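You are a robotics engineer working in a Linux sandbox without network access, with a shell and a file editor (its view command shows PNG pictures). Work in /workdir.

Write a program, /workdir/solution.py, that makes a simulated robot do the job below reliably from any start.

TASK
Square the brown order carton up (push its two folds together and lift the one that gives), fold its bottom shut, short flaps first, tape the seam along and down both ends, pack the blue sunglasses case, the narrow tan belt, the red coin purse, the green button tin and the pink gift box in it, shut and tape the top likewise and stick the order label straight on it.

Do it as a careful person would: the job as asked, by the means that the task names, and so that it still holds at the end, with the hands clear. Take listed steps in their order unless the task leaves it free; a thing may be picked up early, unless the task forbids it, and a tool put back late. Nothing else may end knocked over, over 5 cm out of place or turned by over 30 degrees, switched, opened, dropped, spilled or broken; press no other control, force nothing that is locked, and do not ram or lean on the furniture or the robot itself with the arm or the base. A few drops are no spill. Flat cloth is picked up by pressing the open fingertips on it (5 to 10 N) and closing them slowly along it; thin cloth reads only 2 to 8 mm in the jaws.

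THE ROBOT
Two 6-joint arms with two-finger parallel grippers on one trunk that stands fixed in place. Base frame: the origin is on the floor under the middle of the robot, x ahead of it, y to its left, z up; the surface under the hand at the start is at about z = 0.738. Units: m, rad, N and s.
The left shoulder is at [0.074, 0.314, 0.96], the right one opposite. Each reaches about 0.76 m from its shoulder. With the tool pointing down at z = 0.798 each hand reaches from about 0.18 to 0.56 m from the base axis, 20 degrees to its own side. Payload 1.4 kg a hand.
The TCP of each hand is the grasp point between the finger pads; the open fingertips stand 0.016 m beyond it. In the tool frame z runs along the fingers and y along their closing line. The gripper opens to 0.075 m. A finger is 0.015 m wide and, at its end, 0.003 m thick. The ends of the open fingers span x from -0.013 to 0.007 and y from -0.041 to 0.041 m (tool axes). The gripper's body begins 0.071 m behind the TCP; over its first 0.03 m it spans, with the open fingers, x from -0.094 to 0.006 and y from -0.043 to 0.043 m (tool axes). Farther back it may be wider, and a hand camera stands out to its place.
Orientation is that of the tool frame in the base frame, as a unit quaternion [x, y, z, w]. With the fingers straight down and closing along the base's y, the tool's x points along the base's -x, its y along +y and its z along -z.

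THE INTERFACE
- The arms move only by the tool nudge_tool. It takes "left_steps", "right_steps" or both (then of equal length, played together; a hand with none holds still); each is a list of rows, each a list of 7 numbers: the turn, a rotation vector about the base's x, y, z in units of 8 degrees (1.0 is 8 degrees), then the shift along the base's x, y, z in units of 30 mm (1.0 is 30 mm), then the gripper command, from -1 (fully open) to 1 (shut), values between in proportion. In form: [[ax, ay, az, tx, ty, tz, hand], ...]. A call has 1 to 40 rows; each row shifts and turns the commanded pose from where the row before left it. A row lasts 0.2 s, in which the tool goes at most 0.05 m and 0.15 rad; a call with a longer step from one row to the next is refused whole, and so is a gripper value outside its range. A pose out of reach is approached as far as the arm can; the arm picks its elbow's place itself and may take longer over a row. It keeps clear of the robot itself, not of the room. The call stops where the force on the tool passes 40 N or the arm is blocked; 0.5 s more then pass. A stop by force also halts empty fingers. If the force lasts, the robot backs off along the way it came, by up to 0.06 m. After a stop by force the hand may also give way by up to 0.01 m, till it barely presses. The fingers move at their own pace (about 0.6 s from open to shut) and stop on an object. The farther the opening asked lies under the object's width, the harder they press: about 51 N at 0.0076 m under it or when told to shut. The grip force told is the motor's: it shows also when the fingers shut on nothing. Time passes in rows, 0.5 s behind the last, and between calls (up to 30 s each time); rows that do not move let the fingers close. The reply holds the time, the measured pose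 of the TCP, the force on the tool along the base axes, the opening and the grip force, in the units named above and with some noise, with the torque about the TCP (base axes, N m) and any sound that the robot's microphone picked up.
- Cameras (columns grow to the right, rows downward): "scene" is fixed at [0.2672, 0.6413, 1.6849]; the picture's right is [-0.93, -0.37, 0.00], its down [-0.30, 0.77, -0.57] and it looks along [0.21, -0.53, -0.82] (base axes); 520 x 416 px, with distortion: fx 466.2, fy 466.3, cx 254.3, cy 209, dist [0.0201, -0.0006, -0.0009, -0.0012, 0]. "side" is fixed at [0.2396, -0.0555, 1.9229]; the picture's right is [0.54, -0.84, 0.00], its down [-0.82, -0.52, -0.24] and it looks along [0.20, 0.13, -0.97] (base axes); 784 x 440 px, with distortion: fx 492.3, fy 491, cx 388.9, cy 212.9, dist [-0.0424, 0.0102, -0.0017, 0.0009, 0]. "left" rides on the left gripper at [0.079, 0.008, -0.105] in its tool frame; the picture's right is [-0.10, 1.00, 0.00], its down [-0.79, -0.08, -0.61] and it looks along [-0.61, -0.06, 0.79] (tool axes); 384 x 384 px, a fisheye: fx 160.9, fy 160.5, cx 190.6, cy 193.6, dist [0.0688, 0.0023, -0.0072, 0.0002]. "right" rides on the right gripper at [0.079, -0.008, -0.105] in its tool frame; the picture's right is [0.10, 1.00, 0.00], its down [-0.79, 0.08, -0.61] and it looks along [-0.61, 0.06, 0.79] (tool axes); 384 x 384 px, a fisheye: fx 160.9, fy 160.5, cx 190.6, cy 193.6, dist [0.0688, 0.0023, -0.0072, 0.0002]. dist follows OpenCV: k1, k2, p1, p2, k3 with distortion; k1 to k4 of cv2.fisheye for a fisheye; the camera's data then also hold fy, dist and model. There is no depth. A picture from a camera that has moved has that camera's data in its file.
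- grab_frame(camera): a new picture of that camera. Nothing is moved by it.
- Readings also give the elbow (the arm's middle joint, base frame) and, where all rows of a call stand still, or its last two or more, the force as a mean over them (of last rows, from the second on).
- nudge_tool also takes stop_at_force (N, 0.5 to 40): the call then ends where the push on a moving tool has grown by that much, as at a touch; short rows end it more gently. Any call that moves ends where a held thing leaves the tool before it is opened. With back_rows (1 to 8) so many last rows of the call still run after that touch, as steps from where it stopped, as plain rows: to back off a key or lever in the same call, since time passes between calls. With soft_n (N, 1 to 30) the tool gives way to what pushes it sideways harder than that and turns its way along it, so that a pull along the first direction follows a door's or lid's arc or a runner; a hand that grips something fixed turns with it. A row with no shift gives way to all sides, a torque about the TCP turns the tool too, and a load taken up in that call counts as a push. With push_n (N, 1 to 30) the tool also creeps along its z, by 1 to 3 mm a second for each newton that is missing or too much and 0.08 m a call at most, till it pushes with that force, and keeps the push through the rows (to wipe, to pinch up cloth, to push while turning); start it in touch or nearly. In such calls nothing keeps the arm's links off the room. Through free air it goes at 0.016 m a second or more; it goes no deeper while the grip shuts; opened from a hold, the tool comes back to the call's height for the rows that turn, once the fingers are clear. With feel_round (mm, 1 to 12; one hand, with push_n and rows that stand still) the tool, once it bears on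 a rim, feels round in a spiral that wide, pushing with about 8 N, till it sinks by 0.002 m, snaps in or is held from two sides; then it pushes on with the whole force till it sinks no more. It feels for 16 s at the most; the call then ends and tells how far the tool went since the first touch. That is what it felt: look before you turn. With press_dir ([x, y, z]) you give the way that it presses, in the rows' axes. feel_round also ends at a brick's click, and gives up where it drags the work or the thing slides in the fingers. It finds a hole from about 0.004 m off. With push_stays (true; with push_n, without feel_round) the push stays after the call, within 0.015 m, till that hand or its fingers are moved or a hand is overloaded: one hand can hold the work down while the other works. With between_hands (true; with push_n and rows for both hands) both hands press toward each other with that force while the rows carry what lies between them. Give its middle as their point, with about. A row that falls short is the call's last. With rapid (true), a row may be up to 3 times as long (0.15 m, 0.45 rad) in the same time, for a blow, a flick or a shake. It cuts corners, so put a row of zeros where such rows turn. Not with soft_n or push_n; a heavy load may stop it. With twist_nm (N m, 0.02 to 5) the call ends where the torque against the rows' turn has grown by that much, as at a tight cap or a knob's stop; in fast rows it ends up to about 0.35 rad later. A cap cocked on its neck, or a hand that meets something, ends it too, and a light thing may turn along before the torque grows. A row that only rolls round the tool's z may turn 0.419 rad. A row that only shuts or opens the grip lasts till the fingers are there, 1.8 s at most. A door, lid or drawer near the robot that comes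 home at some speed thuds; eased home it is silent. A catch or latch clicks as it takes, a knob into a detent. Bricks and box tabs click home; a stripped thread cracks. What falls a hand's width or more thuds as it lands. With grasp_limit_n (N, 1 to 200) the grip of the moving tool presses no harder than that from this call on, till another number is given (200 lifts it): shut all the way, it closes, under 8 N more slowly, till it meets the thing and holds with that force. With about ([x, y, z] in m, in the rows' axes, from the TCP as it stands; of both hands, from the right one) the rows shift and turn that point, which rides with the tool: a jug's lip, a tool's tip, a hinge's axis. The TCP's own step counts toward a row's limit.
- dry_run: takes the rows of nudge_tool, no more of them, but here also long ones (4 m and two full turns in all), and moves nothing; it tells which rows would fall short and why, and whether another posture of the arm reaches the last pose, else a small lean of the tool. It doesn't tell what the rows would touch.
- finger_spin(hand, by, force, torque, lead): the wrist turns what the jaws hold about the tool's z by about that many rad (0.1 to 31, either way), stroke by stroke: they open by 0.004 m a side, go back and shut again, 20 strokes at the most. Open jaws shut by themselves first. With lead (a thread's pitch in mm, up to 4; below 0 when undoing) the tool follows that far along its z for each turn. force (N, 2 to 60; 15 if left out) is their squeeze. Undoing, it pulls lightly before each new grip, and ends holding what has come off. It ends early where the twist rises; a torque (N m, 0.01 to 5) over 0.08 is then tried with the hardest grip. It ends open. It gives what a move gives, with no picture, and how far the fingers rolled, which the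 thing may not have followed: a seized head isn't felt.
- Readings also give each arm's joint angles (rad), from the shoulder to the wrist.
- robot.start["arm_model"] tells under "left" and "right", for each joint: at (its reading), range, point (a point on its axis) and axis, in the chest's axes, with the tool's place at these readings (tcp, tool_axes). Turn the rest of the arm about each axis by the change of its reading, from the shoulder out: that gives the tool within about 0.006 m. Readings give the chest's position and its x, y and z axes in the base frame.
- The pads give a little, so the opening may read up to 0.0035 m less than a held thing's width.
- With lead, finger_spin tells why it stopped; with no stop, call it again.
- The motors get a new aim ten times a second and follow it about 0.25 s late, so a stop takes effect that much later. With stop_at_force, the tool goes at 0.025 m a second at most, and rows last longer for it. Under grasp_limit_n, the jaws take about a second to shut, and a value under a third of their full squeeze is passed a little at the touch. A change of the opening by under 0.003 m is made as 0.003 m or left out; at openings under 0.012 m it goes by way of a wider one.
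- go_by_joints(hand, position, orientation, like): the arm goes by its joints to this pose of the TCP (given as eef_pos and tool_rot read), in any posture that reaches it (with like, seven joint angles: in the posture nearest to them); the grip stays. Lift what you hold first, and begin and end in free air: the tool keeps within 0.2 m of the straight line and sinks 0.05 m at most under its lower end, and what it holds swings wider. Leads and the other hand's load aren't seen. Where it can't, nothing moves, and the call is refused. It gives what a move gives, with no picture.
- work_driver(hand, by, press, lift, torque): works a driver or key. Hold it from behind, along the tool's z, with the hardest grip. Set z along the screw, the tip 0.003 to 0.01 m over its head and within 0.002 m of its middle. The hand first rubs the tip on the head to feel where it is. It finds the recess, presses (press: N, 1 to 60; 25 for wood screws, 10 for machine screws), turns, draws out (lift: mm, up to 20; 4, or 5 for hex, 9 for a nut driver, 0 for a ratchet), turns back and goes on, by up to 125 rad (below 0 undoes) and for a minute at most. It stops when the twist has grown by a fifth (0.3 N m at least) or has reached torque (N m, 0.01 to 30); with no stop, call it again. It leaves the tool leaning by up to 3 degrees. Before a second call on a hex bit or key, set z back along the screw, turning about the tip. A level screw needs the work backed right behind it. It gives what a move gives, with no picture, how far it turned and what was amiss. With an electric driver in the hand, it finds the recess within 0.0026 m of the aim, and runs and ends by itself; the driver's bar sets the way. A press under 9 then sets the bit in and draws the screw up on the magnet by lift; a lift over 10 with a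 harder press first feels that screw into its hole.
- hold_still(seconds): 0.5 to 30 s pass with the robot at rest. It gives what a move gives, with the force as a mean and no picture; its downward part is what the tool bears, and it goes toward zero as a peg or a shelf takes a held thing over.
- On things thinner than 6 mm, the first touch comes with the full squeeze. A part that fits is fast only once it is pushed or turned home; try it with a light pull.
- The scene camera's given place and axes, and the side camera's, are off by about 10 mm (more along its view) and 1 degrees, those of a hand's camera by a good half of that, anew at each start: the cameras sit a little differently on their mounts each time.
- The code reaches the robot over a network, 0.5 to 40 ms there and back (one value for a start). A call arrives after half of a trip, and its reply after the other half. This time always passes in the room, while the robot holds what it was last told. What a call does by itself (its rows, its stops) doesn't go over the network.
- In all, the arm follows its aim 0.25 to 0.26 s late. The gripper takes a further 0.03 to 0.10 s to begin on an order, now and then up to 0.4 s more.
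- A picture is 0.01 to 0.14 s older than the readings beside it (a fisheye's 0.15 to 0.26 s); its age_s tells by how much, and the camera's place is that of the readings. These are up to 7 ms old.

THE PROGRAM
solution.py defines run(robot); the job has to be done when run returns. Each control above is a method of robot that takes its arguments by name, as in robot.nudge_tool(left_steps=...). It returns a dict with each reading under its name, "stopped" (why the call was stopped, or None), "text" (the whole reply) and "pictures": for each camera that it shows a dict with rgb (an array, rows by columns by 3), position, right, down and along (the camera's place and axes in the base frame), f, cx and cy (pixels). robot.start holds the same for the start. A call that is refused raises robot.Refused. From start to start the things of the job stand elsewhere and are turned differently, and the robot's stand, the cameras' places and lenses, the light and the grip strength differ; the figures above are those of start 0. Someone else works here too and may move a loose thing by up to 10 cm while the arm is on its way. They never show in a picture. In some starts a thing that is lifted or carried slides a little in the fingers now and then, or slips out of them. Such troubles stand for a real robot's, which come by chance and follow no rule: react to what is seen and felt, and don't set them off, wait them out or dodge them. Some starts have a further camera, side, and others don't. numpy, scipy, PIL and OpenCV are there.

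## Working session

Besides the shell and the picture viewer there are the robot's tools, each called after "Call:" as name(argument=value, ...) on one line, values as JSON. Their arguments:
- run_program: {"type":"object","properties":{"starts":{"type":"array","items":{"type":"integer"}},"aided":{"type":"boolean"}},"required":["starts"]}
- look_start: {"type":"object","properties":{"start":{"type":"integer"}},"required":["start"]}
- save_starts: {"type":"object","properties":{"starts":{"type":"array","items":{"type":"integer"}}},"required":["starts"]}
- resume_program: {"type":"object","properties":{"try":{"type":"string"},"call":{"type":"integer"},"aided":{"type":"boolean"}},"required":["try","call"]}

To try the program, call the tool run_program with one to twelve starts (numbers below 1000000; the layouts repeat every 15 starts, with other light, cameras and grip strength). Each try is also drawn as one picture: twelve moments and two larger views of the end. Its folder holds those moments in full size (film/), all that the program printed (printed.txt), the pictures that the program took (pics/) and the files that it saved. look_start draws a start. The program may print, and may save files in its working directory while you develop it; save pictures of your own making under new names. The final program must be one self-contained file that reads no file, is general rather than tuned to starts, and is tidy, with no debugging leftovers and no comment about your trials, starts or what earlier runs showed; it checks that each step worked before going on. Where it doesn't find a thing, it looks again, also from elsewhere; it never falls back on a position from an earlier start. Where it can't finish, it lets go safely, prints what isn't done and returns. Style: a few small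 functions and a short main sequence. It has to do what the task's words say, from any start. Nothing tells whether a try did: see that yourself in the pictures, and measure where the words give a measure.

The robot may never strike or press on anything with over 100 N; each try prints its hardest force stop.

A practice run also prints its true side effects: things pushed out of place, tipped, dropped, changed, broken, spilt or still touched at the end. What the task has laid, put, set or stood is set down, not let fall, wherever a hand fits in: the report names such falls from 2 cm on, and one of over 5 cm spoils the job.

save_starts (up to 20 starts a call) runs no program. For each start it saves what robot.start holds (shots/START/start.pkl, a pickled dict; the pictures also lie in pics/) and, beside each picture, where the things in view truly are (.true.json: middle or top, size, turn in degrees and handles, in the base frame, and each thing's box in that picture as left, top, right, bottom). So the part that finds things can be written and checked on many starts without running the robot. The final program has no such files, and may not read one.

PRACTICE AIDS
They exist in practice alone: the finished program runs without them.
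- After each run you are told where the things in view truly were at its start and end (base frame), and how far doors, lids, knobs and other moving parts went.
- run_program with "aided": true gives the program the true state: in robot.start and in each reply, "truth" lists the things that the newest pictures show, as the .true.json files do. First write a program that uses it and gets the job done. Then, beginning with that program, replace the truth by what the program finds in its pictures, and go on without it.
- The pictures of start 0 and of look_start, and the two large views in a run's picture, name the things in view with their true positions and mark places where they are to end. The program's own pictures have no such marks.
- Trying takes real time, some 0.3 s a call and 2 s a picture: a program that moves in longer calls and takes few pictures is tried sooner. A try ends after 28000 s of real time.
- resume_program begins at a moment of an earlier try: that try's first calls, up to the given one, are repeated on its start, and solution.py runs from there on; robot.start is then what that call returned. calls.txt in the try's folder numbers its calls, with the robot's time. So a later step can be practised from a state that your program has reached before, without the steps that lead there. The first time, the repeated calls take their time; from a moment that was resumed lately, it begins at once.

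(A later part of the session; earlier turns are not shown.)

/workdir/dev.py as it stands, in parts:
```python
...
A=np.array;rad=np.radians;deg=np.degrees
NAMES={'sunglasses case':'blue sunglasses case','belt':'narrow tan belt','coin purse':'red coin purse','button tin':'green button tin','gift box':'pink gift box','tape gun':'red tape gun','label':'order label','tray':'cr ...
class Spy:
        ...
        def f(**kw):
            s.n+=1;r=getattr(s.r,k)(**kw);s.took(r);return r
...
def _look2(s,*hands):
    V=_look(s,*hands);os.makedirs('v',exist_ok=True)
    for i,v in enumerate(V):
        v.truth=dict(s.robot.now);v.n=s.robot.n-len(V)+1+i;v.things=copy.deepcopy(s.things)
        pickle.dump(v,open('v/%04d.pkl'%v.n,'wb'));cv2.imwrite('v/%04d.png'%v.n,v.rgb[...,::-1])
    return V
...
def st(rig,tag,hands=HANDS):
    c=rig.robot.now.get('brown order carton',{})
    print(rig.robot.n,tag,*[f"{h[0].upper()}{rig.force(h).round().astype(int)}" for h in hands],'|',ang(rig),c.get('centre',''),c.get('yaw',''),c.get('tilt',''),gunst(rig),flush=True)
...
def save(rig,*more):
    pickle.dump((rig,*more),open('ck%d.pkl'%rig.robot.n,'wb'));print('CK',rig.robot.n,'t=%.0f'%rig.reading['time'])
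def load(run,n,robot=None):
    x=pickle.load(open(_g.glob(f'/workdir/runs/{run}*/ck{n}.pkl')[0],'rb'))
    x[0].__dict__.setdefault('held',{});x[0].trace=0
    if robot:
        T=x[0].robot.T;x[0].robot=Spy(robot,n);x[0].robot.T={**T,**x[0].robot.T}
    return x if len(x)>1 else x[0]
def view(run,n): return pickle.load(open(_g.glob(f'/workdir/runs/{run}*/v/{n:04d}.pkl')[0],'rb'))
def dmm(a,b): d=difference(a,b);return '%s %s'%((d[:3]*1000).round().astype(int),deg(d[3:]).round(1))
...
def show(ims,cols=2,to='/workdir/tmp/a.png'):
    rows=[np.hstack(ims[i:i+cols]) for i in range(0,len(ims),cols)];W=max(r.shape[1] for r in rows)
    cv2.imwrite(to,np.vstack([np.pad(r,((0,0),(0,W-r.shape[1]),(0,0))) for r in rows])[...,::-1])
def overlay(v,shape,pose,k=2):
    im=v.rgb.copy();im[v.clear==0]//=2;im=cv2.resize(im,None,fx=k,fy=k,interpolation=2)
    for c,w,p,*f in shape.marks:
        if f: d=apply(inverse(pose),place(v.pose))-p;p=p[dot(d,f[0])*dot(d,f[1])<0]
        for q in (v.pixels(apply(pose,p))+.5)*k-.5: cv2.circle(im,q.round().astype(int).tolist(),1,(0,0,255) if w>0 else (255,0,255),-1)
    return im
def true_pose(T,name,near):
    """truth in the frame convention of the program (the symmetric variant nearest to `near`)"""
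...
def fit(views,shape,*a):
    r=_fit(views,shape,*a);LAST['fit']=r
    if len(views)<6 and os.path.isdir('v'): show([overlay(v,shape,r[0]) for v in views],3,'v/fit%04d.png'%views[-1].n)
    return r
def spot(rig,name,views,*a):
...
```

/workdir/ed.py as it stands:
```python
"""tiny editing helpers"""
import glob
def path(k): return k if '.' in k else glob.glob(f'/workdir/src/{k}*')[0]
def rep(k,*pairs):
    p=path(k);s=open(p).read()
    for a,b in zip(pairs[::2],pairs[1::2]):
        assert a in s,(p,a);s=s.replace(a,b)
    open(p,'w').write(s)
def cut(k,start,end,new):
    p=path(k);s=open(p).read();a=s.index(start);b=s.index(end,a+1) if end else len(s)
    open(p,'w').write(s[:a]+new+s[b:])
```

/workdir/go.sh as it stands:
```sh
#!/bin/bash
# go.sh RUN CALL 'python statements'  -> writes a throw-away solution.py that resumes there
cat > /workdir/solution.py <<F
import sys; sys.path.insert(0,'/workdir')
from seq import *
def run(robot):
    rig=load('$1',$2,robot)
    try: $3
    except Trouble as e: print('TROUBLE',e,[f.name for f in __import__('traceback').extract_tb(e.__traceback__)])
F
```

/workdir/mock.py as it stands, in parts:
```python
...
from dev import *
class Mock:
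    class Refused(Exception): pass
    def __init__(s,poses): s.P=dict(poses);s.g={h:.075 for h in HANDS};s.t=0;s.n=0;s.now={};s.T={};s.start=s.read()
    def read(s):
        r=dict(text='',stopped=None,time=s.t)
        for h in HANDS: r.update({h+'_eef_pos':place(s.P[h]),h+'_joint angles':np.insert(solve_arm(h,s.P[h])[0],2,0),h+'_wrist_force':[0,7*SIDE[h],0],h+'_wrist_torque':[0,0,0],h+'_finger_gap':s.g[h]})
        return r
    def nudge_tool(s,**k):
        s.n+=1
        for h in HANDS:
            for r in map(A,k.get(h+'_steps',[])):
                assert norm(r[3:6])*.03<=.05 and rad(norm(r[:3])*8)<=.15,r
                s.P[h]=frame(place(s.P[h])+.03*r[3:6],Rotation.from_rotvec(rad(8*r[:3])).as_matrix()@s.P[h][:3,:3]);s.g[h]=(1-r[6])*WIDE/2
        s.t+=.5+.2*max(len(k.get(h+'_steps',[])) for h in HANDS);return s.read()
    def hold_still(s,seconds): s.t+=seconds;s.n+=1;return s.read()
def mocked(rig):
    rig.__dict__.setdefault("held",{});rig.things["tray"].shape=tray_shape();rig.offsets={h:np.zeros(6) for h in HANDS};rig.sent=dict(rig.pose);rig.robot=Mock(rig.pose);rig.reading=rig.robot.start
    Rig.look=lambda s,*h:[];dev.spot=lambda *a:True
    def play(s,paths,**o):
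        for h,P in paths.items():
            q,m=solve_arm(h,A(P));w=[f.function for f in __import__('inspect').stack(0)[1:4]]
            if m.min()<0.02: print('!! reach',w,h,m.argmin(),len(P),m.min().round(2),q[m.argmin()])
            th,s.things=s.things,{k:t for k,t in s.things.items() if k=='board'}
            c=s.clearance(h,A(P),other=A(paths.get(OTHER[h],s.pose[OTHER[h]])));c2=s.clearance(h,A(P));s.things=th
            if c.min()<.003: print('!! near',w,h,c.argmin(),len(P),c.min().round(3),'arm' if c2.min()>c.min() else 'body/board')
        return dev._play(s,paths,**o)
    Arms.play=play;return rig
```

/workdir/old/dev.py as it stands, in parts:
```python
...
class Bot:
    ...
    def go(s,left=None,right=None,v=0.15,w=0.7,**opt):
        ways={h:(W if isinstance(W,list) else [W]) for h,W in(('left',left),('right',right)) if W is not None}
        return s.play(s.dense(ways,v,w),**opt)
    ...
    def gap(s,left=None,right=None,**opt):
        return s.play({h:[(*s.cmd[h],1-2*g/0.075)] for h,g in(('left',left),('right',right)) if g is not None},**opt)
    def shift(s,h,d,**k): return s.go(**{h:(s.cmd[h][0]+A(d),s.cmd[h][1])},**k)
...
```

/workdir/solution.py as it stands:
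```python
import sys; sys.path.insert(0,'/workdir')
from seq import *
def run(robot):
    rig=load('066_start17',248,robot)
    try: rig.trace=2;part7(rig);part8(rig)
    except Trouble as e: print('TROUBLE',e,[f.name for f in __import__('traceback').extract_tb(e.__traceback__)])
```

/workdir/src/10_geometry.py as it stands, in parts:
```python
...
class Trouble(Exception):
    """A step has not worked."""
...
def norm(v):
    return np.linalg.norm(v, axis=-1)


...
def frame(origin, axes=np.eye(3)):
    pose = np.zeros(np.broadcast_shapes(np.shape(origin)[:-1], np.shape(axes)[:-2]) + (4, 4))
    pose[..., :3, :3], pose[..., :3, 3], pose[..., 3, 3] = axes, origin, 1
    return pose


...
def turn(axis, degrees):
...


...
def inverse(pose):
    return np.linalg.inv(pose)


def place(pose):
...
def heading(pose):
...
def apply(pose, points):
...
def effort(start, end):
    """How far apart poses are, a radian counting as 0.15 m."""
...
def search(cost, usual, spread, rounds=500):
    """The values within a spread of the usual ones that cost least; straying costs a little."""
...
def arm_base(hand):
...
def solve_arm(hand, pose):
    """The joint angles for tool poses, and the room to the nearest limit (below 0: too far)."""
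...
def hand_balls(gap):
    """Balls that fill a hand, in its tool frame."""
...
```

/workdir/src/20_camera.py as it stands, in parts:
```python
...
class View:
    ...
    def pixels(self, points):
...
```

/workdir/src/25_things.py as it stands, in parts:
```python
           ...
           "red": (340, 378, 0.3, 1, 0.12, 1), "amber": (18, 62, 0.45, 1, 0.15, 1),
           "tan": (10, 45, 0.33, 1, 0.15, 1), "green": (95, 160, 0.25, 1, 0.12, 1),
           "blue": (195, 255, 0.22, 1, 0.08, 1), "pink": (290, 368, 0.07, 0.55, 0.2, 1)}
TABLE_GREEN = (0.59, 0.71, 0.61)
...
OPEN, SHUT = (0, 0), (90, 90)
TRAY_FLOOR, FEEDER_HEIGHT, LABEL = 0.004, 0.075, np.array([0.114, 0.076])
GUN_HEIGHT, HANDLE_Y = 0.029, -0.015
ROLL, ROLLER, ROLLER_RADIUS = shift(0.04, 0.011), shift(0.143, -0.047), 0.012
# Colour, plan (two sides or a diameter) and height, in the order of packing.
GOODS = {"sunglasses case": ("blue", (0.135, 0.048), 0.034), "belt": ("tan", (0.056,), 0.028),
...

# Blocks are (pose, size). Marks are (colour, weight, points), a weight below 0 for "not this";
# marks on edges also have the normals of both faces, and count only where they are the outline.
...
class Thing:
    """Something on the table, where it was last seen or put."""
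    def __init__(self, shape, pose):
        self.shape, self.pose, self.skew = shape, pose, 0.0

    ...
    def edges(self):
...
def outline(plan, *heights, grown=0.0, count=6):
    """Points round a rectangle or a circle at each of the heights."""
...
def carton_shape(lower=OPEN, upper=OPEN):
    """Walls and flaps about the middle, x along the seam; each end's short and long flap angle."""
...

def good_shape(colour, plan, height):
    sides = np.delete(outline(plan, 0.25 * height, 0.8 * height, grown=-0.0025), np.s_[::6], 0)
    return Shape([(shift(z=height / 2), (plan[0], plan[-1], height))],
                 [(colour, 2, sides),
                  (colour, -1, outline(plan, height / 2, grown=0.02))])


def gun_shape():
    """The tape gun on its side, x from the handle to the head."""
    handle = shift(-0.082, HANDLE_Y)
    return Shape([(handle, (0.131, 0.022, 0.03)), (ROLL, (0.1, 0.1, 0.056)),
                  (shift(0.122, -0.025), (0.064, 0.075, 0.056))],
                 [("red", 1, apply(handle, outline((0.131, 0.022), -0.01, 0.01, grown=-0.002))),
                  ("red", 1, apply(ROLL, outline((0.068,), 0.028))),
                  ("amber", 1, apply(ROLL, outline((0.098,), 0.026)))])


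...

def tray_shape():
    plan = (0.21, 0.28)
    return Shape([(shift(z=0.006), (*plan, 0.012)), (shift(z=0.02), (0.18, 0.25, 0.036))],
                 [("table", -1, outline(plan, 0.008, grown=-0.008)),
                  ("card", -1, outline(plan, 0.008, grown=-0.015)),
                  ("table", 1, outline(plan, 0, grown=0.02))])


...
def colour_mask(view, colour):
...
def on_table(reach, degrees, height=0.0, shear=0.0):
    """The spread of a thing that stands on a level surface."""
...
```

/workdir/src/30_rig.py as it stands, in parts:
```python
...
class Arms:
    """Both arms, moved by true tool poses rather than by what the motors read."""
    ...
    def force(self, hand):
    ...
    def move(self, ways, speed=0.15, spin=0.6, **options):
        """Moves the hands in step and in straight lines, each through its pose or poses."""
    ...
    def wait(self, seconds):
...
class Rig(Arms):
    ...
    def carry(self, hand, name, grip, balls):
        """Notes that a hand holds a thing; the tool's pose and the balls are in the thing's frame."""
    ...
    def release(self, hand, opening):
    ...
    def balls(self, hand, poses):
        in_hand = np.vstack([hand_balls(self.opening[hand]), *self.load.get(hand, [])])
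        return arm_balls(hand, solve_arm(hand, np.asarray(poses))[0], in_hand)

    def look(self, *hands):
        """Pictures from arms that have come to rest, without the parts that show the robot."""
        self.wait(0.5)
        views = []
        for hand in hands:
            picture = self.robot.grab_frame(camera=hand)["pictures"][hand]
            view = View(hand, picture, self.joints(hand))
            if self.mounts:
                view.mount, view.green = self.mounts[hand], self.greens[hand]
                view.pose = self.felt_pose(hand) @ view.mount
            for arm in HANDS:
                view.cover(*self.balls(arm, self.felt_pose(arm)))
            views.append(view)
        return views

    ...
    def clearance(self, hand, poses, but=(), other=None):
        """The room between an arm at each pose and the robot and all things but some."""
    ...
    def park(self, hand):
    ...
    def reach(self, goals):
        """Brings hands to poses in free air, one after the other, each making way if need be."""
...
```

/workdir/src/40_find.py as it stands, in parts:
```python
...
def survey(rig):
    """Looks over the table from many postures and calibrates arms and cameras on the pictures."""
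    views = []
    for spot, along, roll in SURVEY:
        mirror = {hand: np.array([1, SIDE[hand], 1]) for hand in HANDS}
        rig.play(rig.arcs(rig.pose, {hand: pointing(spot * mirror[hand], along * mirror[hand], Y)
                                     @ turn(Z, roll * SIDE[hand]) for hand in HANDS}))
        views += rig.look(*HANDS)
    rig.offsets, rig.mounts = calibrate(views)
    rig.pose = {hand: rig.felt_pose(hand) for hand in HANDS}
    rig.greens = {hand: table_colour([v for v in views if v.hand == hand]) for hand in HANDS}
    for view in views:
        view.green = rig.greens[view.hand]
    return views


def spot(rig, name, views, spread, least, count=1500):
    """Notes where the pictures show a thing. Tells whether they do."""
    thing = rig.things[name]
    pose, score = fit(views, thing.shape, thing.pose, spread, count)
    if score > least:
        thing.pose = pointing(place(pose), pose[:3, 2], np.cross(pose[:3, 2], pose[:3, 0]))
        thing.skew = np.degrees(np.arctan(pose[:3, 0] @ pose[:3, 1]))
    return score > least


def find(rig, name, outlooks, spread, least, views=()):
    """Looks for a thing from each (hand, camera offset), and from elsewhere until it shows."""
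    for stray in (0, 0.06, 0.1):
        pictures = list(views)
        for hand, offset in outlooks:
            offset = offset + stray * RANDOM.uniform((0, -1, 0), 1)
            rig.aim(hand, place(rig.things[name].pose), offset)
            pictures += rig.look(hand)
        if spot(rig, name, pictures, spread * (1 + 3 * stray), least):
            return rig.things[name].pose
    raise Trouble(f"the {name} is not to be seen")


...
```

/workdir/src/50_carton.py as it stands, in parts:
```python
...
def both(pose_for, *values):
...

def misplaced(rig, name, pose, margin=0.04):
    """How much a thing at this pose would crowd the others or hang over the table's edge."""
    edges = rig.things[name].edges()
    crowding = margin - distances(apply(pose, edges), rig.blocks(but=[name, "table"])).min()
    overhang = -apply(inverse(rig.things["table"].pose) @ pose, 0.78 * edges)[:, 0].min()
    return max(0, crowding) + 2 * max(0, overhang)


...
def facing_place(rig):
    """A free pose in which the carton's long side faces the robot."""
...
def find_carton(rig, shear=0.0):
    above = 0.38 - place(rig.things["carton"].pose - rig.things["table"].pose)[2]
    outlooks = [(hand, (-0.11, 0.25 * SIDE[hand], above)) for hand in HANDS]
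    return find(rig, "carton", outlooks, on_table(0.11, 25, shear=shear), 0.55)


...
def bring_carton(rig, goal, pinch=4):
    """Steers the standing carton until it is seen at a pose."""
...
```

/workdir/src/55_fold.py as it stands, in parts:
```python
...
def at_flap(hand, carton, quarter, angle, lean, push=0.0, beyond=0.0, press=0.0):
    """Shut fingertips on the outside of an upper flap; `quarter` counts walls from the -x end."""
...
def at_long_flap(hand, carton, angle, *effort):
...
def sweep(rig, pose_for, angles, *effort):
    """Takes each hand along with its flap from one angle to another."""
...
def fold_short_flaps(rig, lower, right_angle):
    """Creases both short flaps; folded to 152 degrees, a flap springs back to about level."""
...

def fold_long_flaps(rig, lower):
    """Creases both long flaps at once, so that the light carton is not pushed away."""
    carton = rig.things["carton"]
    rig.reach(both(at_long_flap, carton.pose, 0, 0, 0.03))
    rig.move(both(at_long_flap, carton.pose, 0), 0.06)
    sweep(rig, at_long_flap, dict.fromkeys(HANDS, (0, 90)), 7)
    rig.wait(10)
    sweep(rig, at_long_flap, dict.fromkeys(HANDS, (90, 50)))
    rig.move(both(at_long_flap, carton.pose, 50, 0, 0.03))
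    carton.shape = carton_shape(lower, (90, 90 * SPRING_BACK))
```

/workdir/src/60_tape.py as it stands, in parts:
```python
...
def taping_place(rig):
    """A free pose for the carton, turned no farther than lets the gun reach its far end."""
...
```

```bash
cd /workdir && cat > src/45_grasp.py <<'E'
# ---------------------------------------------------------------- taking hold of things

BACK = shift(z=-0.08)


def gripping(point, yaw, sway, lean):
    """A tool pose at a point; the hand leans toward its camera and sways toward a finger."""
    return frame(point) @ turn(Z, yaw) @ turn(X, sway) @ turn(Y, -lean) @ DOWN


def lack(rig, hand, poses, but=(), wanted=0.015):
    """How much room an arm is short of at the tightest of the poses."""
    return max(0, wanted - np.min(rig.ease(hand, poses, but)))


def take(rig, hand, name, grip, width, squeeze=200):
    """Shuts a hand on a thing, unless a last look shows that it has been moved meanwhile."""
    thing, opening = rig.things[name], rig.opening[hand]
    rig.reach({hand: thing.pose @ grip @ BACK})
    if not spot(rig, name, rig.look(hand), on_table(0.008, 3), 0.4, 200):
        raise Trouble(f"the {name} is no longer where it was")
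    rig.move({hand: thing.pose @ grip @ [shift(z=-0.04), shift()]}, 0.08)
    rig.grip(hand, 0, grasp_limit_n=squeeze)
    if abs(rig.gap(hand) - width) > 0.004 + width / 10 or rig.gap(hand) < width / 4:
        rig.grip(hand, opening)
        rig.move({hand: rig.pose[hand] @ BACK})
        raise Trouble(f"the {name} is not in the fingers")


E
cat > src/70_pack.py <<'E'
# ---------------------------------------------------------------- packing

EASY_REACH, GRIP_HEIGHT = 0.43, 0.022
FLOOR = shift(z=0.0065 - WALL / 2)
# Where each thing goes on the carton's floor. The left end stays free for its flap to swing in.
SLOTS = {"sunglasses case": (-0.022, -0.04, 0), "belt": (-0.062, 0.036, 0),
         "gift box": (0.002, 0.038, 0), "button tin": (-0.062, 0.036, 0.028),
         "coin purse": (-0.022, -0.04, 0.034)}


def find_goods(rig):
    """Finds the tray afresh, and the things on it or near it."""
    outlooks = [(LEFT, offset) for offset in ((-0.2, 0.1, 0.25), (0, -0.2, 0.25), (-0.05, 0, 0.3))]
    views = find(rig, "tray", outlooks, on_table(0.11, 30), 0.5)
    rig.things["tray"].shape = tray_shape(laden=False)
    for name, good in GOODS.items():
        rig.things[name] = Thing(good_shape(*good), rig.things["tray"].pose @ shift(z=TRAY_FLOOR))
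        spot(rig, name, views, on_table(0.2, 90), 0.35, 4000)


def drag_tray(rig, goal):
    """Pinches the tray's rim and slides the tray to a pose."""
    tray = rig.things["tray"]
    grips = np.array([gripping(point, quarter + 90 * (abs(point[0]) > 0.1), 0, lean)
                      for point in np.delete(outline(TRAY, 0.019, grown=-0.002), np.s_[::6], 0)
                      for quarter in (0, 180) for lean in (0, 12, 25)])
    rig.opening[LEFT] = 0.03
    poses = np.array([tray.pose @ grips, goal @ grips])
    ease = rig.ease(LEFT, np.vstack([poses, poses @ BACK]), ["tray", "table", *GOODS]).min(0)
    ease = np.minimum(ease, rig.clearance(LEFT, poses[0], ["tray", "table"]) + 0.005)
    grip = grips[(np.minimum(ease, 0.02) - 0.02 * grips[:, 2, 2]).argmax()]
    take(rig, LEFT, "tray", grip, 0.003, 30)
    rig.move({LEFT: goal @ grip}, 0.04)
    rig.grip(LEFT, 0.02)
    rig.move({LEFT: goal @ grip @ BACK})
    tray.pose = goal


def near_place(rig):
    """Where the tray is out of the way, and near enough to take things from it from above."""
    def pose(x, y):
        return shift(x, y) @ rig.things["tray"].pose

    def cost(*values):
        too_far = norm((place(pose(*values)) - arm_base(LEFT))[:2]) - EASY_REACH
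        return 0.3 * max(0, too_far) + misplaced(rig, "tray", pose(*values), but=GOODS)

    return pose(*search(cost, (0, 0), (0.25, 0.25)))


def plan_grip(rig, name, lean):
    """A grip on one of the goods, in its frame, that leans about so much."""
    def grip(yaw, sway, lean):
        return gripping(GRIP_HEIGHT * Z, yaw, sway, lean)

    def cost(*values):
        pose = rig.things[name].pose @ grip(*values)
        return (lack(rig, LEFT, [pose, pose @ BACK], [name, "tray", "table"], 0.012)
                + 0.0001 * (abs(values[1]) + abs(values[2] - lean)))

    plan = GOODS[name][1]
    choices = [search(cost, (yaw, 0, lean), (45 if len(plan) == 1 else 4, 10, 45 - lean), 150)
               for yaw in range(0, 360, 90 if plan[0] == plan[-1] else 180)]
    return grip(*min(choices, key=lambda values: cost(*values)))


def way_into_carton(rig, slot):
    """Tool poses from above the flaps down to a slot; the arm has to lean more, the higher it is."""
    def pose(height, x, y, *angles):
        return floor @ gripping((x, y, height + GRIP_HEIGHT), *angles)

    floor, values, way = rig.things["carton"].pose @ FLOOR, (*slot[:2], 180, 0, 15), []
    for height in np.linspace(slot[2], 0.225, 7):
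        values = search(lambda *values: lack(rig, LEFT, pose(height, *values), ["table"]),
                        values, (0.025, 0.02, 15, 12, 15) if way else (0, 0, 8, 10, 20), 250)
        way.insert(0, pose(height, *values))
    return np.array(way)


def pack(rig, name):
    """Takes one of the goods and sets it down in its slot."""
    good, width = rig.things[name], GOODS[name][1][-1]
    find(rig, name, [(LEFT, (-0.14, 0.07, 0.19)), (LEFT, (-0.03, -0.14, 0.2))], on_table(0.11, 90), 0.4)
    rig.opening[LEFT] = width
    slanted = way_into_carton(rig, SLOTS[name])[-1]
    rig.opening[LEFT] = WIDE
    grip = plan_grip(rig, name, np.degrees(np.arcsin(-slanted[2, 0])))
    take(rig, LEFT, name, grip, width, 20)
    rig.carry(LEFT, name, grip, np.insert(good.edges(), 3, 0, axis=1))
    rig.move({LEFT: [shift(z=0.015) @ rig.pose[LEFT], shift(z=0.015) @ rig.pose[LEFT] @ BACK]}, 0.08)
    way = way_into_carton(rig, SLOTS[name])
    rig.reach({LEFT: way[0]})
    rig.move({LEFT: way}, 0.07)
    rig.release(LEFT, width + 0.012)
    rig.move({LEFT: way[::-1]}, 0.1)
    del rig.things[name]


E
cat > tmp/e.py <<'E'
from ed import *
rep('25','''def tray_shape():
    plan = (0.21, 0.28)
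    return Shape([(shift(z=0.006), (*plan, 0.012)), (shift(z=0.02), (0.18, 0.25, 0.036))],
                 [("table", -1, outline(plan, 0.008, grown=-0.008)),
                  ("card", -1, outline(plan, 0.008, grown=-0.015)),
                  ("table", 1, outline(plan, 0, grown=0.02))])''','''def tray_shape(laden=True):
    return Shape([(shift(z=0.006), (*TRAY, 0.012))] + laden * [(shift(z=0.02), (0.18, 0.25, 0.036))],
                 [("table", -1, outline(TRAY, 0.008, grown=-0.003)),
                  ("card", -1, outline(TRAY, 0.008, grown=-0.015)),
                  ("table", 1, outline(TRAY, 0.006, grown=0.012))])''',
'TRAY_FLOOR, FEEDER_HEIGHT, LABEL = 0.004, 0.075,','TRAY, TRAY_FLOOR, FEEDER_HEIGHT, LABEL = (0.21, 0.28), 0.004, 0.075,',
'and height, in the order of packing.','and height.')
rep('40','''def find(rig, name, outlooks, spread, least, views=()):''','''def find(rig, name, outlooks, spread, least):''','''        pictures = list(views)
''','''        views = []
''','pictures += rig','views += rig','name, pictures,','name, views,','            return rig.things[name].pose','            return views')
rep('50','''    return find(rig, "carton", outlooks, on_table(0.11, 25, shear=shear), 0.55)''','''    find(rig, "carton", outlooks, on_table(0.11, 25, shear=shear), 0.55)
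    return rig.things["carton"].pose''','margin=0.04):','margin=0.04, but=()):','but=[name, "table"]','[name, "table", *but]')
rep('30','''        in_hand = np.vstack([hand_balls(self.opening[hand]), *self.load.get(hand, [])])''','''        gap = self.gap(hand) if self.held.get(hand) else self.opening[hand]
        in_hand = np.vstack([hand_balls(gap), *self.load.get(hand, [])])''')
rep('mock.py',"s.g[h]=(1-r[6])*WIDE/2","s.g[h]=max((1-r[6])*WIDE/2,getattr(s,'w',0))","    Arms.play=play;","    def take(rig,h,n,g,w,*a): rig.robot.w=w;return _take(rig,h,n,g,w,*a)\n    dev.take=take\n    Arms.play=play;","class Mock","_take=dev.take\nclass Mock")
E
./py tmp/e.py; cat > tmp/u.py <<'E'
from mock import *
import dev
AL=pickle.load(open('tmp/all.pkl','rb'))
_w=dev.way_into_carton;_p=dev.plan_grip
def angs(P): return '%d/%d'%(deg(np.arcsin(-P[2,0])),deg(np.arcsin(P[2,1])))
def w(rig,slot):
    W=_w(rig,slot)
    if rig.held.get(LEFT): print(' put',angs(W[-1]),'top',angs(W[0]),(rig.clearance(LEFT,W)*1000).round().astype(int),solve_arm(LEFT,W)[1].min().round(2))
    return W
def p(rig,name,l):
    g=_p(rig,name,l);P=rig.things[name].pose@g;print('  ',name[-5:],angs(P),'%.0f'%(1000*rig.clearance(LEFT,P,[name,'tray','table'])),solve_arm(LEFT,A([P,P@BACK]))[1].min().round(2),end='');return g
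dev.way_into_carton=w;dev.plan_grip=p
for s in map(int,sys.argv[1:]):
    rig=mocked(pickle.load(open(f'tmp/rig{s}.pkl','rb')));c=rig.things['carton']=Thing(carton_shape(SHUT,OPEN),np.eye(4));c.pose=facing_place(rig);t=rig.things['tray']
    rig.park(RIGHT);find_goods(rig)
    for n in GOODS: T=AL[s][NAMES[n]];rig.things[n].pose=shift(*T['centre'][:2],place(t.pose)[2]+.004)@turn(Z,T['yaw'])
    home=t.pose;goal=near_place(rig);print(s,dmm(home,goal),norm((place(goal)-arm_base(LEFT))[:2]).round(2))
    try:
        drag_tray(rig,goal)
        for n in GOODS: rig.things[n].pose=goal@inverse(home)@rig.things[n].pose
        for n in SLOTS: pack(rig,n)
        drag_tray(rig,home)
    except Trouble as e: print('TROUBLE',e,[f.name for f in __import__('traceback').extract_tb(e.__traceback__)])
E
./py tmp/u.py 17 24
```

```text
17 [0 0 0] [ 0.  0. -0.] 0.42
    case 7/1 12 0.1 put 16/8 top 16/13 [50 28 20 16 15 14 -5] 0.13
   belt 24/0 46 0.94 put 22/-5 top 30/-7 [52 29 21 16 15 15 -1] 0.13
   t box 0/0 25 0.23 put 0/-5 top 13/4 [51 32 23 16 15 15  3] 0.13
   n tin 27/0 89 0.74 put 28/-9 top 33/-9 [52 29 20 17 15 15  9] 0.13
   purse 12/0 245 0.15 put 12/9 top 11/17 [57 28 19 17 15 15  6] 0.13
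24 [-167  -63    0] [0. 0. 0.] 0.43
    case -2/9 12 0.1 put 15/8 top 12/13 [ 42  31  27  17  15  15 -11] 0.13
   belt 23/0 22 0.64 put 21/-6 top 31/-9 [52 28 22 17 15 15 -1] 0.13
   t box 0/0 50 0.48 put 0/-5 top 11/5 [50 33 24 16 16 15  3] 0.13
   n tin 28/0 88 0.11 put 28/-9 top 33/-10 [51 28 19 17 15 15  9] 0.13
   purse 12/0 166 0.79 put 12/9 top 13/16 [56 31 21 18 15 15  6] 0.13
```

```bash
cd /workdir && cat > tmp/e.py <<'E'
from ed import *
rep('70','np.linspace(slot[2], 0.225, 7)','np.linspace(slot[2] + 0.025, 0.225, 6)','(-0.022, -0.04,','(-0.017, -0.04,',
'''    rig.move({LEFT: way}, 0.07)
''','''    lowest = apply(inverse(rig.things["carton"].pose @ FLOOR) @ way[-1] @ inverse(grip), good.edges())
    rig.move({LEFT: [*way, shift(z=SLOTS[name][2] + 0.002 - lowest[:, 2].min()) @ way[-1]]}, 0.06)
''','flaps down to a slot;','flaps to just over a slot;')
open('seq.py','a').write('''def goods(rig):
    if not isinstance(rig.robot,Spy): return
    F=inverse(true_pose(rig.robot.T,'carton',rig.things['carton'].pose)@FLOOR)
    print('   ',*['%s%s t%s'%(n[-4:],(apply(F,t['centre'])*1000).round().astype(int),t.get('tilt')) for n in SLOTS for t in [rig.robot.T[NAMES[n]]] if norm(apply(F,t['centre']))<.2])
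def part9(rig,force=None):
    rig.park(RIGHT);find_goods(rig);home=rig.things['tray'].pose;goal=near_place(rig) if force is None else force@home
    if effort(home,goal)>.03:
        drag_tray(rig,goal);find_goods(rig)
    save(rig)
    for n in SLOTS: pack(rig,n);rig.look(LEFT);goods(rig)
    save(rig)
    if effort(home,goal)>.03: drag_tray(rig,home);save(rig)
''')
E
./py tmp/e.py; ./py tmp/u.py 15 16 20 21 22 25 26 28 29 | cut -c1-150 | awk '/^[0-9]/{printf "\n%s |",$0;next} /put/{split($0,a," put");printf "%s",a[1];next}{print}';  ./go.sh 076_start17 288 'part9(rig,shift(-.05,-.02,0))'
```

```text
15 [-126  -18    0] [0. 0. 0.] 0.43 |    case 10/0 9 0.78   belt 26/0 22 0.45   t box 0/0 12 0.26   n tin 28/0 42 0.86   purse 9/0 144 0.81
16 [-99  57   0] [ 0.  0. -0.] 0.43 |    case 10/0 13 0.63   belt 26/0 51 0.77   t box 0/0 24 0.25   n tin 27/0 88 0.94   purse 10/0 90 0.12
20 [0 0 0] [ 0.  0. -0.] 0.41 |    case 10/0 13 0.73   belt 26/0 52 0.77   t box -1/0 24 0.46   n tin 28/0 88 1.17   purse 9/0 129 0.52
21 [-80 -50   0] [0. 0. 0.] 0.43 |    case 9/0 12 0.68   belt 26/0 51 1.02   t box 34/0 37 0.57   n tin 27/0 89 1.12   purse 9/0 195 0.59
22 [-131  -29    0] [0. 0. 0.] 0.43 |    case 10/0 9 0.66   belt 27/0 22 0.17   t box 9/0 49 0.11   n tin 28/0 41 0.6   purse 9/0 175 0.67
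25 [-18 -11   0] [ 0.  0. -0.] 0.43 |    case 9/0 12 0.55   belt 26/0 51 0.42   t box -1/0 23 0.18   n tin 27/0 89 0.35   purse 9/0 248 0.13
26 [-112  -55    0] [0. 0. 0.] 0.43 |    case 10/0 12 0.51   belt 27/0 21 1.09   t box 0/0 24 0.45   n tin 26/0 89 0.55   purse 9/0 117 0.72
28 [-116 -105    0] [0. 0. 0.] 0.43 |    case 9/0 12 0.34   belt 26/0 40 0.56   t box -1/0 23 0.18   n tin 28/0 92 0.59   purse 9/0 108 0.19
29 [-9 -2  0] [0. 0. 0.] 0.43 |    case 9/0 12 0.48   belt 26/0 40 0.32   t box 9/1 12 0.14   n tin 27/0 54 0.14   purse 9/2 99 0.1
```

Call:
resume_program(try="076_start17", call=288, aided=true)

```text
start 17: the program ran to its end; ended at 793 s after 125 calls; force stops 0; side effects: none; picture: runs/077_start17/film.png
truly, at the start (base frame, m): brown order carton middle [0.393, 0.117, 0.738], turned -79.0 degrees; blue sunglasses case middle [0.454, 0.428, 0.757], turned 132.0 degrees; brown order carton inside top [0.349, 0.109, 0.824], turned -79.0 degrees; narrow tan belt middle [0.422, 0.337, 0.754], turned 129.0 degrees; red coin purse middle [0.495, 0.513, 0.752], turned 134.0 degrees; green button tin middle [0.359, 0.415, 0.751], turned 149.0 degrees; pink gift box middle [0.555, 0.439, 0.755], turned 123.0 degrees; order label middle [0.429, -0.47, 0.811], turned -97.0 degrees; brown order carton back bottom flap middle [0.332, -0.067, 0.747], turned to 0.0 degrees (shut 90.0, open 0.0); brown order carton front bottom flap middle [0.301, 0.099, 0.738], turned to 0.0 degrees (shut 90.0, open 0.0); brown order carton left bottom flap middle [0.298, 0.135, 0.744], turned to 0.0 degrees (shut 90.0, open 0.0); brown order carton back wall middle [0.425, -0.05, 0.747], turned to 178.0 degrees (shut 90.0, open 0.0);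 brown order carton left wall middle [0.387, 0.151, 0.744], turned to 2.0 degrees (shut 90.0, open 0.0); brown order carton back top flap middle [0.517, -0.033, 0.747], turned to 0.0 degrees (shut 90.0, open 0.0); brown order carton front top flap middle [0.486, 0.134, 0.738], turned to 0.0 degrees (shut 90.0, open 0.0); brown order carton left top flap middle [0.475, 0.168, 0.744], turned to 0.0 degrees (shut 90.0, open 0.0)
truly, at the end (base frame, m): brown order carton middle [0.523, 0.018, 0.788], turned -88.0 degrees; blue sunglasses case middle [0.476, 0.002, 0.76], turned 93.0 degrees; narrow tan belt middle [0.399, -0.045, 0.757], turned 102.0 degrees; red coin purse middle [0.476, 0.0, 0.789], turned 93.0 degrees; green button tin middle [0.399, -0.036, 0.783], turned -6.0 degrees; pink gift box middle [0.394, 0.018, 0.755], turned 94.0 degrees; order label middle [0.429, -0.47, 0.811], turned -97.0 degrees; cream picking tray middle [0.45, 0.429, 0.742], turned 130.0 degrees; brown order carton left top flap middle [0.433, 0.134, 0.878], turned to -0.0 degrees (shut 90.0, open 0.0); brown order carton left wall middle [0.433, 0.134, 0.788], turned to 87.7 degrees (shut 90.0, open 0.0); brown order carton left bottom flap middle [0.436, 0.091, 0.741], turned to 90.0 degrees (shut 90.0, open 0.0); label feeder middle [0.455, -0.474, 0.773], turned -97.0 degrees; red tape gun middle [0.409, -0.326, 0.765], turned -3.0 degrees; brown order carton back top flap middle [0.35, 0.007, 0.882], turned to 0.5 degrees (shut 90.0, open 0.0); brown order carton back wall middle [0.35, 0.007, 0.788], turned to 92.3 degrees (shut 90.0, open 0.0); brown order carton right top flap middle [0.44, -0.11, 0.878], turned to -1.5 degrees (shut 90.0, open 0.0)
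truly, parts that move: brown order carton back bottom flap turns from 90 (shut) to 0 (open) degrees: 0 at the start, 0 to 90.3 on the way, 90.2 at the end; brown order carton front bottom flap turns from 90 (shut) to 0 (open) degrees: 0 at the start, 0 to 90.3 on the way, 90.2 at the end; brown order carton left bottom flap turns from 90 (shut) to 0 (open) degrees: 0 at the start, 0 to 92.4 on the way, 90 at the end; brown order carton back wall turns from 90 (shut) to 0 (open) degrees: 178 at the start, 92.3 to 178 on the way, 92.3 at the end; brown order carton left wall turns from 90 (shut) to 0 (open) degrees: 2 at the start, 2 to 87.8 on the way, 87.7 at the end; brown order carton back top flap turns from 90 (shut) to 0 (open) degrees: 0 at the start, 0 to 0.8 on the way, 0.5 at the end; brown order carton front top flap turns from 90 (shut) to 0 (open) degrees: 0 at the start, 0 to 0.4 on the way, 0.2 at the end; brown order carton left top flap turns from 90 (shut) to 0 (open) degrees: 0 at the start, 0 to 0 on the way, -0 at the end
  see 298 tray 0.92  [0.453 0.417] -52  moved 3 err [-3 -3  0] [0.  0.  0.6]
  see 298 sunglasses case 0.63  [0.461 0.411] -48  moved 10 err [ 7 -7  0] [0.  0.  1.4]
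  see 298 belt 0.86  [0.419 0.326] -135  moved 97 err [-1 -2  0] [0.  0.  1.1]
  see 298 coin purse 0.72  [0.496 0.501] -47  moved 94 err [-1 -1  0] [0.  0.  0.2]
  see 298 button tin 0.75  [0.358 0.406] -84  moved 96 err [-1 -1  0] [0.  0.  1.2]
  see 298 gift box 0.47  [0.556 0.427] -108  moved 103 err [1 0 0] [ 0.   0.  40.2]
  see 301 tray 0.69  [0.459 0.425] -51  moved 10 err [3 5 0] [0. 0. 1.]
  see 315 tray 0.74  [0.409 0.398] -51  moved 5 err [0 2 0] [ 0.   0.  -0.5]
  see 315 sunglasses case 0.62  [0.408 0.391] -48  moved 7 err [ 1 -3  0] [ 0.   0.  -0.8]
  see 315 belt 0.88  [0.374 0.302] -76  moved 102 err [-1 -1  0] [0. 0. 1.]
  see 315 coin purse 0.75  [0.448 0.48 ] -44  moved 91 err [0 1 0] [0. 0. 1.]
  see 315 button tin 0.79  [0.311 0.379] -82  moved 100 err [-1  0  0] [0.  0.  1.5]
  see 315 gift box 0.47  [0.511 0.412] -127  moved 103 err [2 6 0] [ 0.   0.  19.1]
CK 315 t=582
  see 321 sunglasses case 0.70  [0.406 0.405] -54  moved 14 err [-1 11  0] [ 0.   0.  -6.9]
  see 324 sunglasses case 0.57  [0.414 0.397] -46  moved 11 err [7 3 0] [0.  0.  1.1]
    case[-13 -38  16] t0
  see 339 belt 0.85  [0.374 0.301] -60  moved 1 err [-1 -1  0] [0.  0.  1.4]
  see 342 belt 0.88  [0.376 0.302] -66  moved 2 err [ 0 -1  0] [0.  0.  1.3]
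    case[-12 -39  16] t0 belt[-56  40  13] t0
  see 357 gift box 0.72  [0.509 0.406] -57  moved 7 err [1 0 0] [ 0.   0.  -0.8]
  see 360 gift box 0.74  [0.509 0.406] -56  moved 0 err [0 0 0] [0. 0. 0.]
    case[-12 -39  16] t0 belt[-56  40  13] t0  box[ 7 42 11] t0
  see 375 button tin 0.70  [0.311 0.38 ] -28  moved 1 err [-1  0  0] [0.  0.  0.8]
  see 378 button tin 0.74  [0.316 0.388] -26  moved 10 err [4 8 0] [0.  0.  0.6]
    case[-12 -39  16] t0 belt[-56  40  13] t0  box[ 7 42 11] t0  tin[-47  39  39] t0
  see 393 coin purse 0.76  [0.445 0.479] -46  moved 3 err [-3  0  0] [ 0.   0.  -1.4]
  see 396 coin purse 0.78  [0.447 0.48 ] -47  moved 3 err [0 1 0] [ 0.   0.  -1.4]
    case[-12 -39  16] t0 belt[-56  40  13] t0  box[ 7 42 11] t0  tin[-47  39  39] t0 urse[-14 -39  46] t0
CK 405 t=779
  see 408 tray 0.55  [0.409 0.4  ] -48  moved 2 err [0 4 0] [0.  0.  1.8]
CK 413 t=793
```

```bash
cd /workdir && cat > tmp/v.py <<'E'
from dev import *
def crop(run,n,name,G,r=45):
    v=view(run,n);t=v.things[name];P=G@true_pose(v.truth,name,t.pose);im=overlay(v,t.shape,P,4);c=(v.pixels(place(P)+.012*Z)+.5)*4
    m=cv2.resize(colour_mask(v,GOODS[name][0]),None,fx=4,fy=4,interpolation=0).astype(np.uint8);im[cv2.morphologyEx(m,cv2.MORPH_GRADIENT,np.ones((2,2)))>0]=(255,255,0)
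    return cv2.getRectSubPix(im,(8*r,8*r),tuple(c))
if __name__=='__main__':
    G=load('077',405).gauge
    show([crop('077',n,k,G) for k,N in(('sunglasses case',(318,321,324)),('button tin',(372,375,378)),('gift box',(360,))) for n in N]+[cv2.resize(view('077',405).rgb,(360,360))],4)
E
./py tmp/v.py
```

```text
(no output)
```

View /workdir/tmp/a.png

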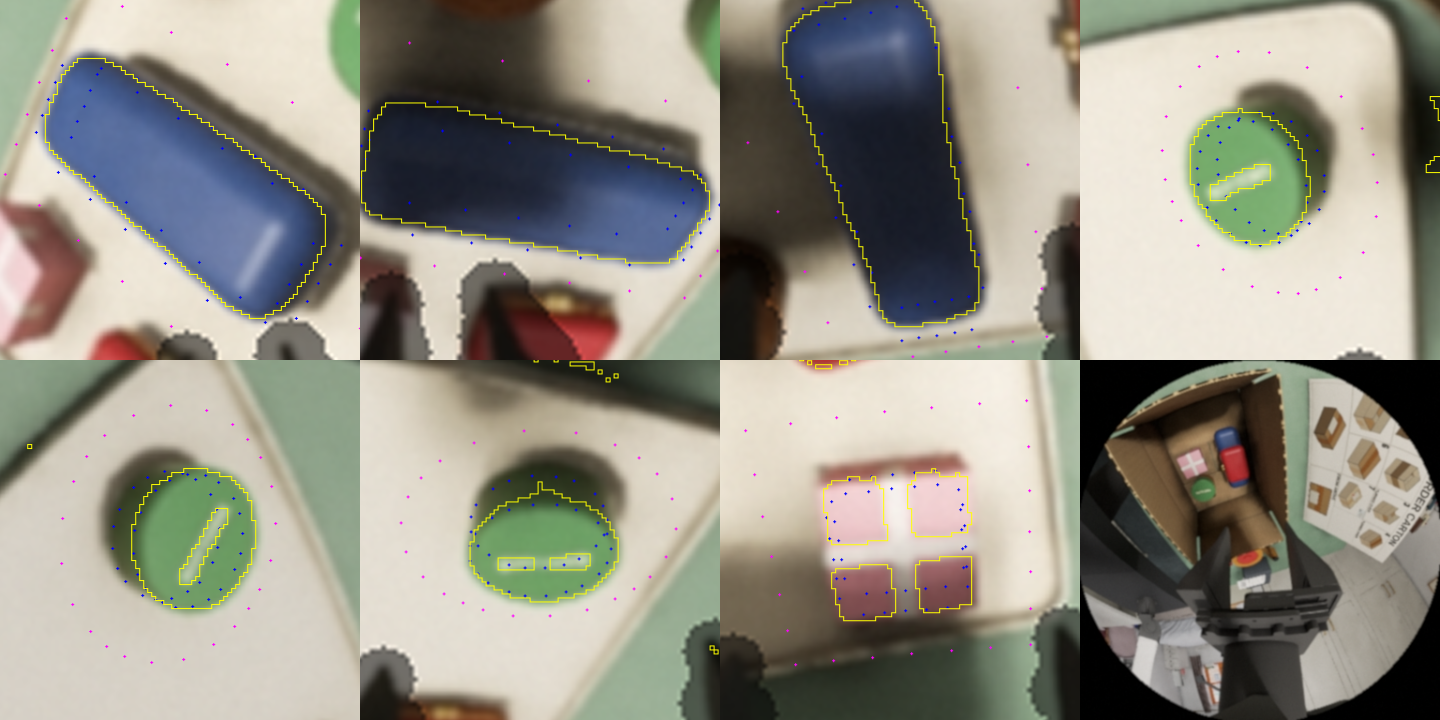

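```bash
cd /workdir && grep -l "GOODS" runs/*/solution.py | cut -d/ -f2 | tr '\n' ' '; cat $(grep -l "GOODS" runs/*/solution.py | tail -1) | cut -c1-260; ls tmp | tr '\n' ' '
```

```text
a.png all.pkl b.png c.png cal.py e.py expo.py f.py lay.py lg.py med_left.png med_right.png mk.py o0 o1 o2 paint.py rel.py rig15.pkl rig16.pkl rig17.pkl rig20.pkl rig21.pkl rig22.pkl rig24.pkl rig25.pkl rig26.pkl rig28.pkl rig29.pkl s.py s2.py s3.py sets.pkl sil.py t.out t.py u.py v.py vt.py 
```

```bash
cd /workdir && cat > tmp/e.py <<'E'
from ed import *
cut('25','# Colour, plan','# Blocks are','''# Colour, plan (two sides or a diameter), height and the radius of the edges.
GOODS = {"sunglasses case": ("blue", (0.135, 0.048), 0.034, 0.015),
         "belt": ("tan", (0.056,), 0.028, 0.003), "coin purse": ("red", (0.072, 0.046), 0.024, 0.009),
         "button tin": ("green", (0.051,), 0.023, 0.003),
         "gift box": ("pink", (0.048, 0.048), 0.026, 0.002)}

''')
cut('25','def good_shape','def gun_shape','''def good_shape(colour, plan, height, radius):
    sides = outline(plan, max(radius, 0.4 * height), height - radius, grown=-0.003)
    step = np.arange(len(sides)) % 6
    return Shape([(shift(z=height / 2), (plan[0], plan[-1], height))],
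                 [(colour, 2, sides[(step != 3) & ((step > 0) | (radius < 0.005))]),
                  (colour, -1, outline(plan, 0.6 * height, grown=0.007 + height / 2 - radius))])


''')
rep('25','"green": (95, 160,','"green": (80, 160,','"pink": (290, 368,','"pink": (290, 374,')
E
cat > tmp/g.py <<'E'
from dev import *
import glob
for run in sys.argv[1:]:
  for d in sorted(glob.glob(f'runs/{run}*')):
    G=pickle.load(open(glob.glob(d+'/ck*.pkl')[-1],'rb')).gauge;R={}
    for l in open(d+'/printed.txt'):
        for name,g in GOODS.items():
            if l.startswith('  see') and name in l:
                n=int(l.split()[1]);N=[k for k in(n-6,n-3,n) if os.path.exists(d+'/v/%04d.pkl'%k)];V=[view(d[5:],k) for k in N];T={}
                V=[v for v in V if NAMES[name] in v.truth]
                for v in V:T.update(v.truth)
                P=G@true_pose(T,name,np.eye(4));P[2,3]=place(V[-1].things['tray'].pose)[2]+.004
                p,sc=fit(V,good_shape(*g),P@shift(.03,.02),on_table(.11,90));F=G@true_pose(T,name,p);e=place(inverse(F)@p)*1000
                R.setdefault(name,[]).append('%d:%.2f(%.0f,%.0f,%.0f)'%(len(V),sc,e[0],e[1],heading(inverse(F)@p)))
    for k in R: print(k[-5:],*R[k])
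E
./py tmp/g.py 077; ./py tmp/e.py; ./py tmp/g.py 077
```

```text
Traceback (most recent call last):
  File "/workdir/tmp/g.py", line 5, in <module>
    G=pickle.load(open(glob.glob(d+'/ck*.pkl')[-1],'rb')).gauge;R={}
      ^^^^^^^^^^^^^^^^^^^^^^^^^^^^^^^^^^^^^^^^^^^^^^^^^^^^^^^^^
AttributeError: 'tuple' object has no attribute 'gauge'
Traceback (most recent call last):
  File "/workdir/tmp/g.py", line 5, in <module>
    G=pickle.load(open(glob.glob(d+'/ck*.pkl')[-1],'rb')).gauge;R={}
      ^^^^^^^^^^^^^^^^^^^^^^^^^^^^^^^^^^^^^^^^^^^^^^^^^^^^^^^^^
AttributeError: 'tuple' object has no attribute 'gauge'
```

```bash
cd /workdir && sed -i "s/'rb')).gauge/'rb'))[0].gauge/" tmp/g.py; ./py tmp/g.py 077
```

```text
 case 3:0.77(0,-0,0) 3:0.77(1,-0,-0) 3:0.81(1,0,-1) 3:0.80(1,0,-1)
belt 3:0.89(-2,-0,1) 3:0.92(-1,-1,1) 3:0.83(-1,-2,1) 3:0.86(-0,-1,1)
purse 3:0.88(0,2,-0) 3:0.89(-1,-1,1) 3:0.85(-2,-0,-1) 3:0.91(-2,0,1)
n tin 3:0.91(-1,-1,1) 3:0.96(-1,0,1) 3:0.86(-2,1,1) 3:0.93(0,-2,1)
t box 3:0.78(1,1,1) 3:0.78(-1,1,-2) 3:0.85(1,-0,-0) 3:0.93(0,1,0)
```

```bash
cd /workdir && cat > tmp/e.py <<'E'
from ed import *
rep('25','self.shape, self.pose, self.skew = shape, pose, 0.0','self.shape, self.pose, self.skew, self.views = shape, pose, 0.0, []')
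rep('40','''        thing.skew = np''','''        thing.views = views
        thing.skew = np''')
rep('45','''    if not spot(rig, name, rig.look(hand), on_table(0.008, 3), 0.4, 200):
        raise Trouble(f"the {name} is no longer where it was")
''','''    views = rig.look(hand)
    if fit(views, thing.shape, thing.pose, on_table(0.005, 2), 100)[1] < 0.4:
        raise Trouble(f"the {name} is no longer where it was")
    spot(rig, name, thing.views + views, on_table(0.01, 4), 0.4, 100)
''')
rep('dev.py',"v.things=copy.deepcopy(s.things)","v.things={k:Thing(t.shape,t.pose) for k,t in s.things.items()}","    r=_fit(views,shape,*a);","    if not views: return a[0],1\n    r=_fit(views,shape,*a);len(views)==1 and print('  last look %.2f'%r[1]);",
"x[0].trace=0","x[0].trace=0;[t.__dict__.setdefault('views',[]) for t in x[0].things.values()]")
rep('mock.py','    Rig.look=lambda','    [t.__dict__.setdefault("views",[]) for t in rig.things.values()]\n    Rig.look=lambda')
cut('55','def fold_long_flaps',None,'''def fold_over_tuck(rig):
    """Holds the far short flap down until the right long flap lies on it."""
    def tucking(angle, push=0):
        lean = turn(Z, 180) @ turn(Y, -30)
        return at_flap(LEFT, rig.things["carton"].pose @ shift(0, -0.028), 0, angle, lean, push)

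    above = shift(z=0.11) @ tucking(90)
    rig.go(LEFT, above)
    rig.move({LEFT: [tucking(55), tucking(95, 4)]}, 0.06)
    sweep(rig, at_long_flap, {RIGHT: (0, 90)}, 7)
    rig.move({LEFT: above})


def fold_long_flaps(rig, lower):
    """Creases both long flaps; at once while the carton is empty, so that it is not pushed away."""
    carton, hands = rig.things["carton"], HANDS if lower == OPEN else [LEFT]
    rig.reach({RIGHT: at_long_flap(RIGHT, carton.pose, 0, 0, 0.03)})
    if lower == SHUT:
        fold_over_tuck(rig)
    rig.go(LEFT, at_long_flap(LEFT, carton.pose, 0, 0, 0.03))
    sweep(rig, at_long_flap, dict.fromkeys(hands, (0, 90)), 7)
    rig.wait(10)
    sweep(rig, at_long_flap, dict.fromkeys(HANDS, (90, 50)))
    rig.move(both(at_long_flap, carton.pose, 50, 0, 0.03))
    carton.shape = carton_shape(lower, (90, 90 * SPRING_BACK))


''')
open('seq.py','a').write('''def part10(rig):
    rig.things['tray'].shape=tray_shape(False);find_carton(rig);fold_short_flaps(rig,SHUT,105);st(rig,'short');save(rig)
    bring_carton(rig,taping_place(rig),7);st(rig,'steered');save(rig)
def part11(rig):
    fold_long_flaps(rig,SHUT);st(rig,'long');find_carton(rig);save(rig)
''')
E
./py tmp/e.py; ./go.sh 077_start17 413 'part10(rig);rig.trace=2;part11(rig);rig.trace=0;part3(rig);part4(rig)'
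```

```text
(no output)
```

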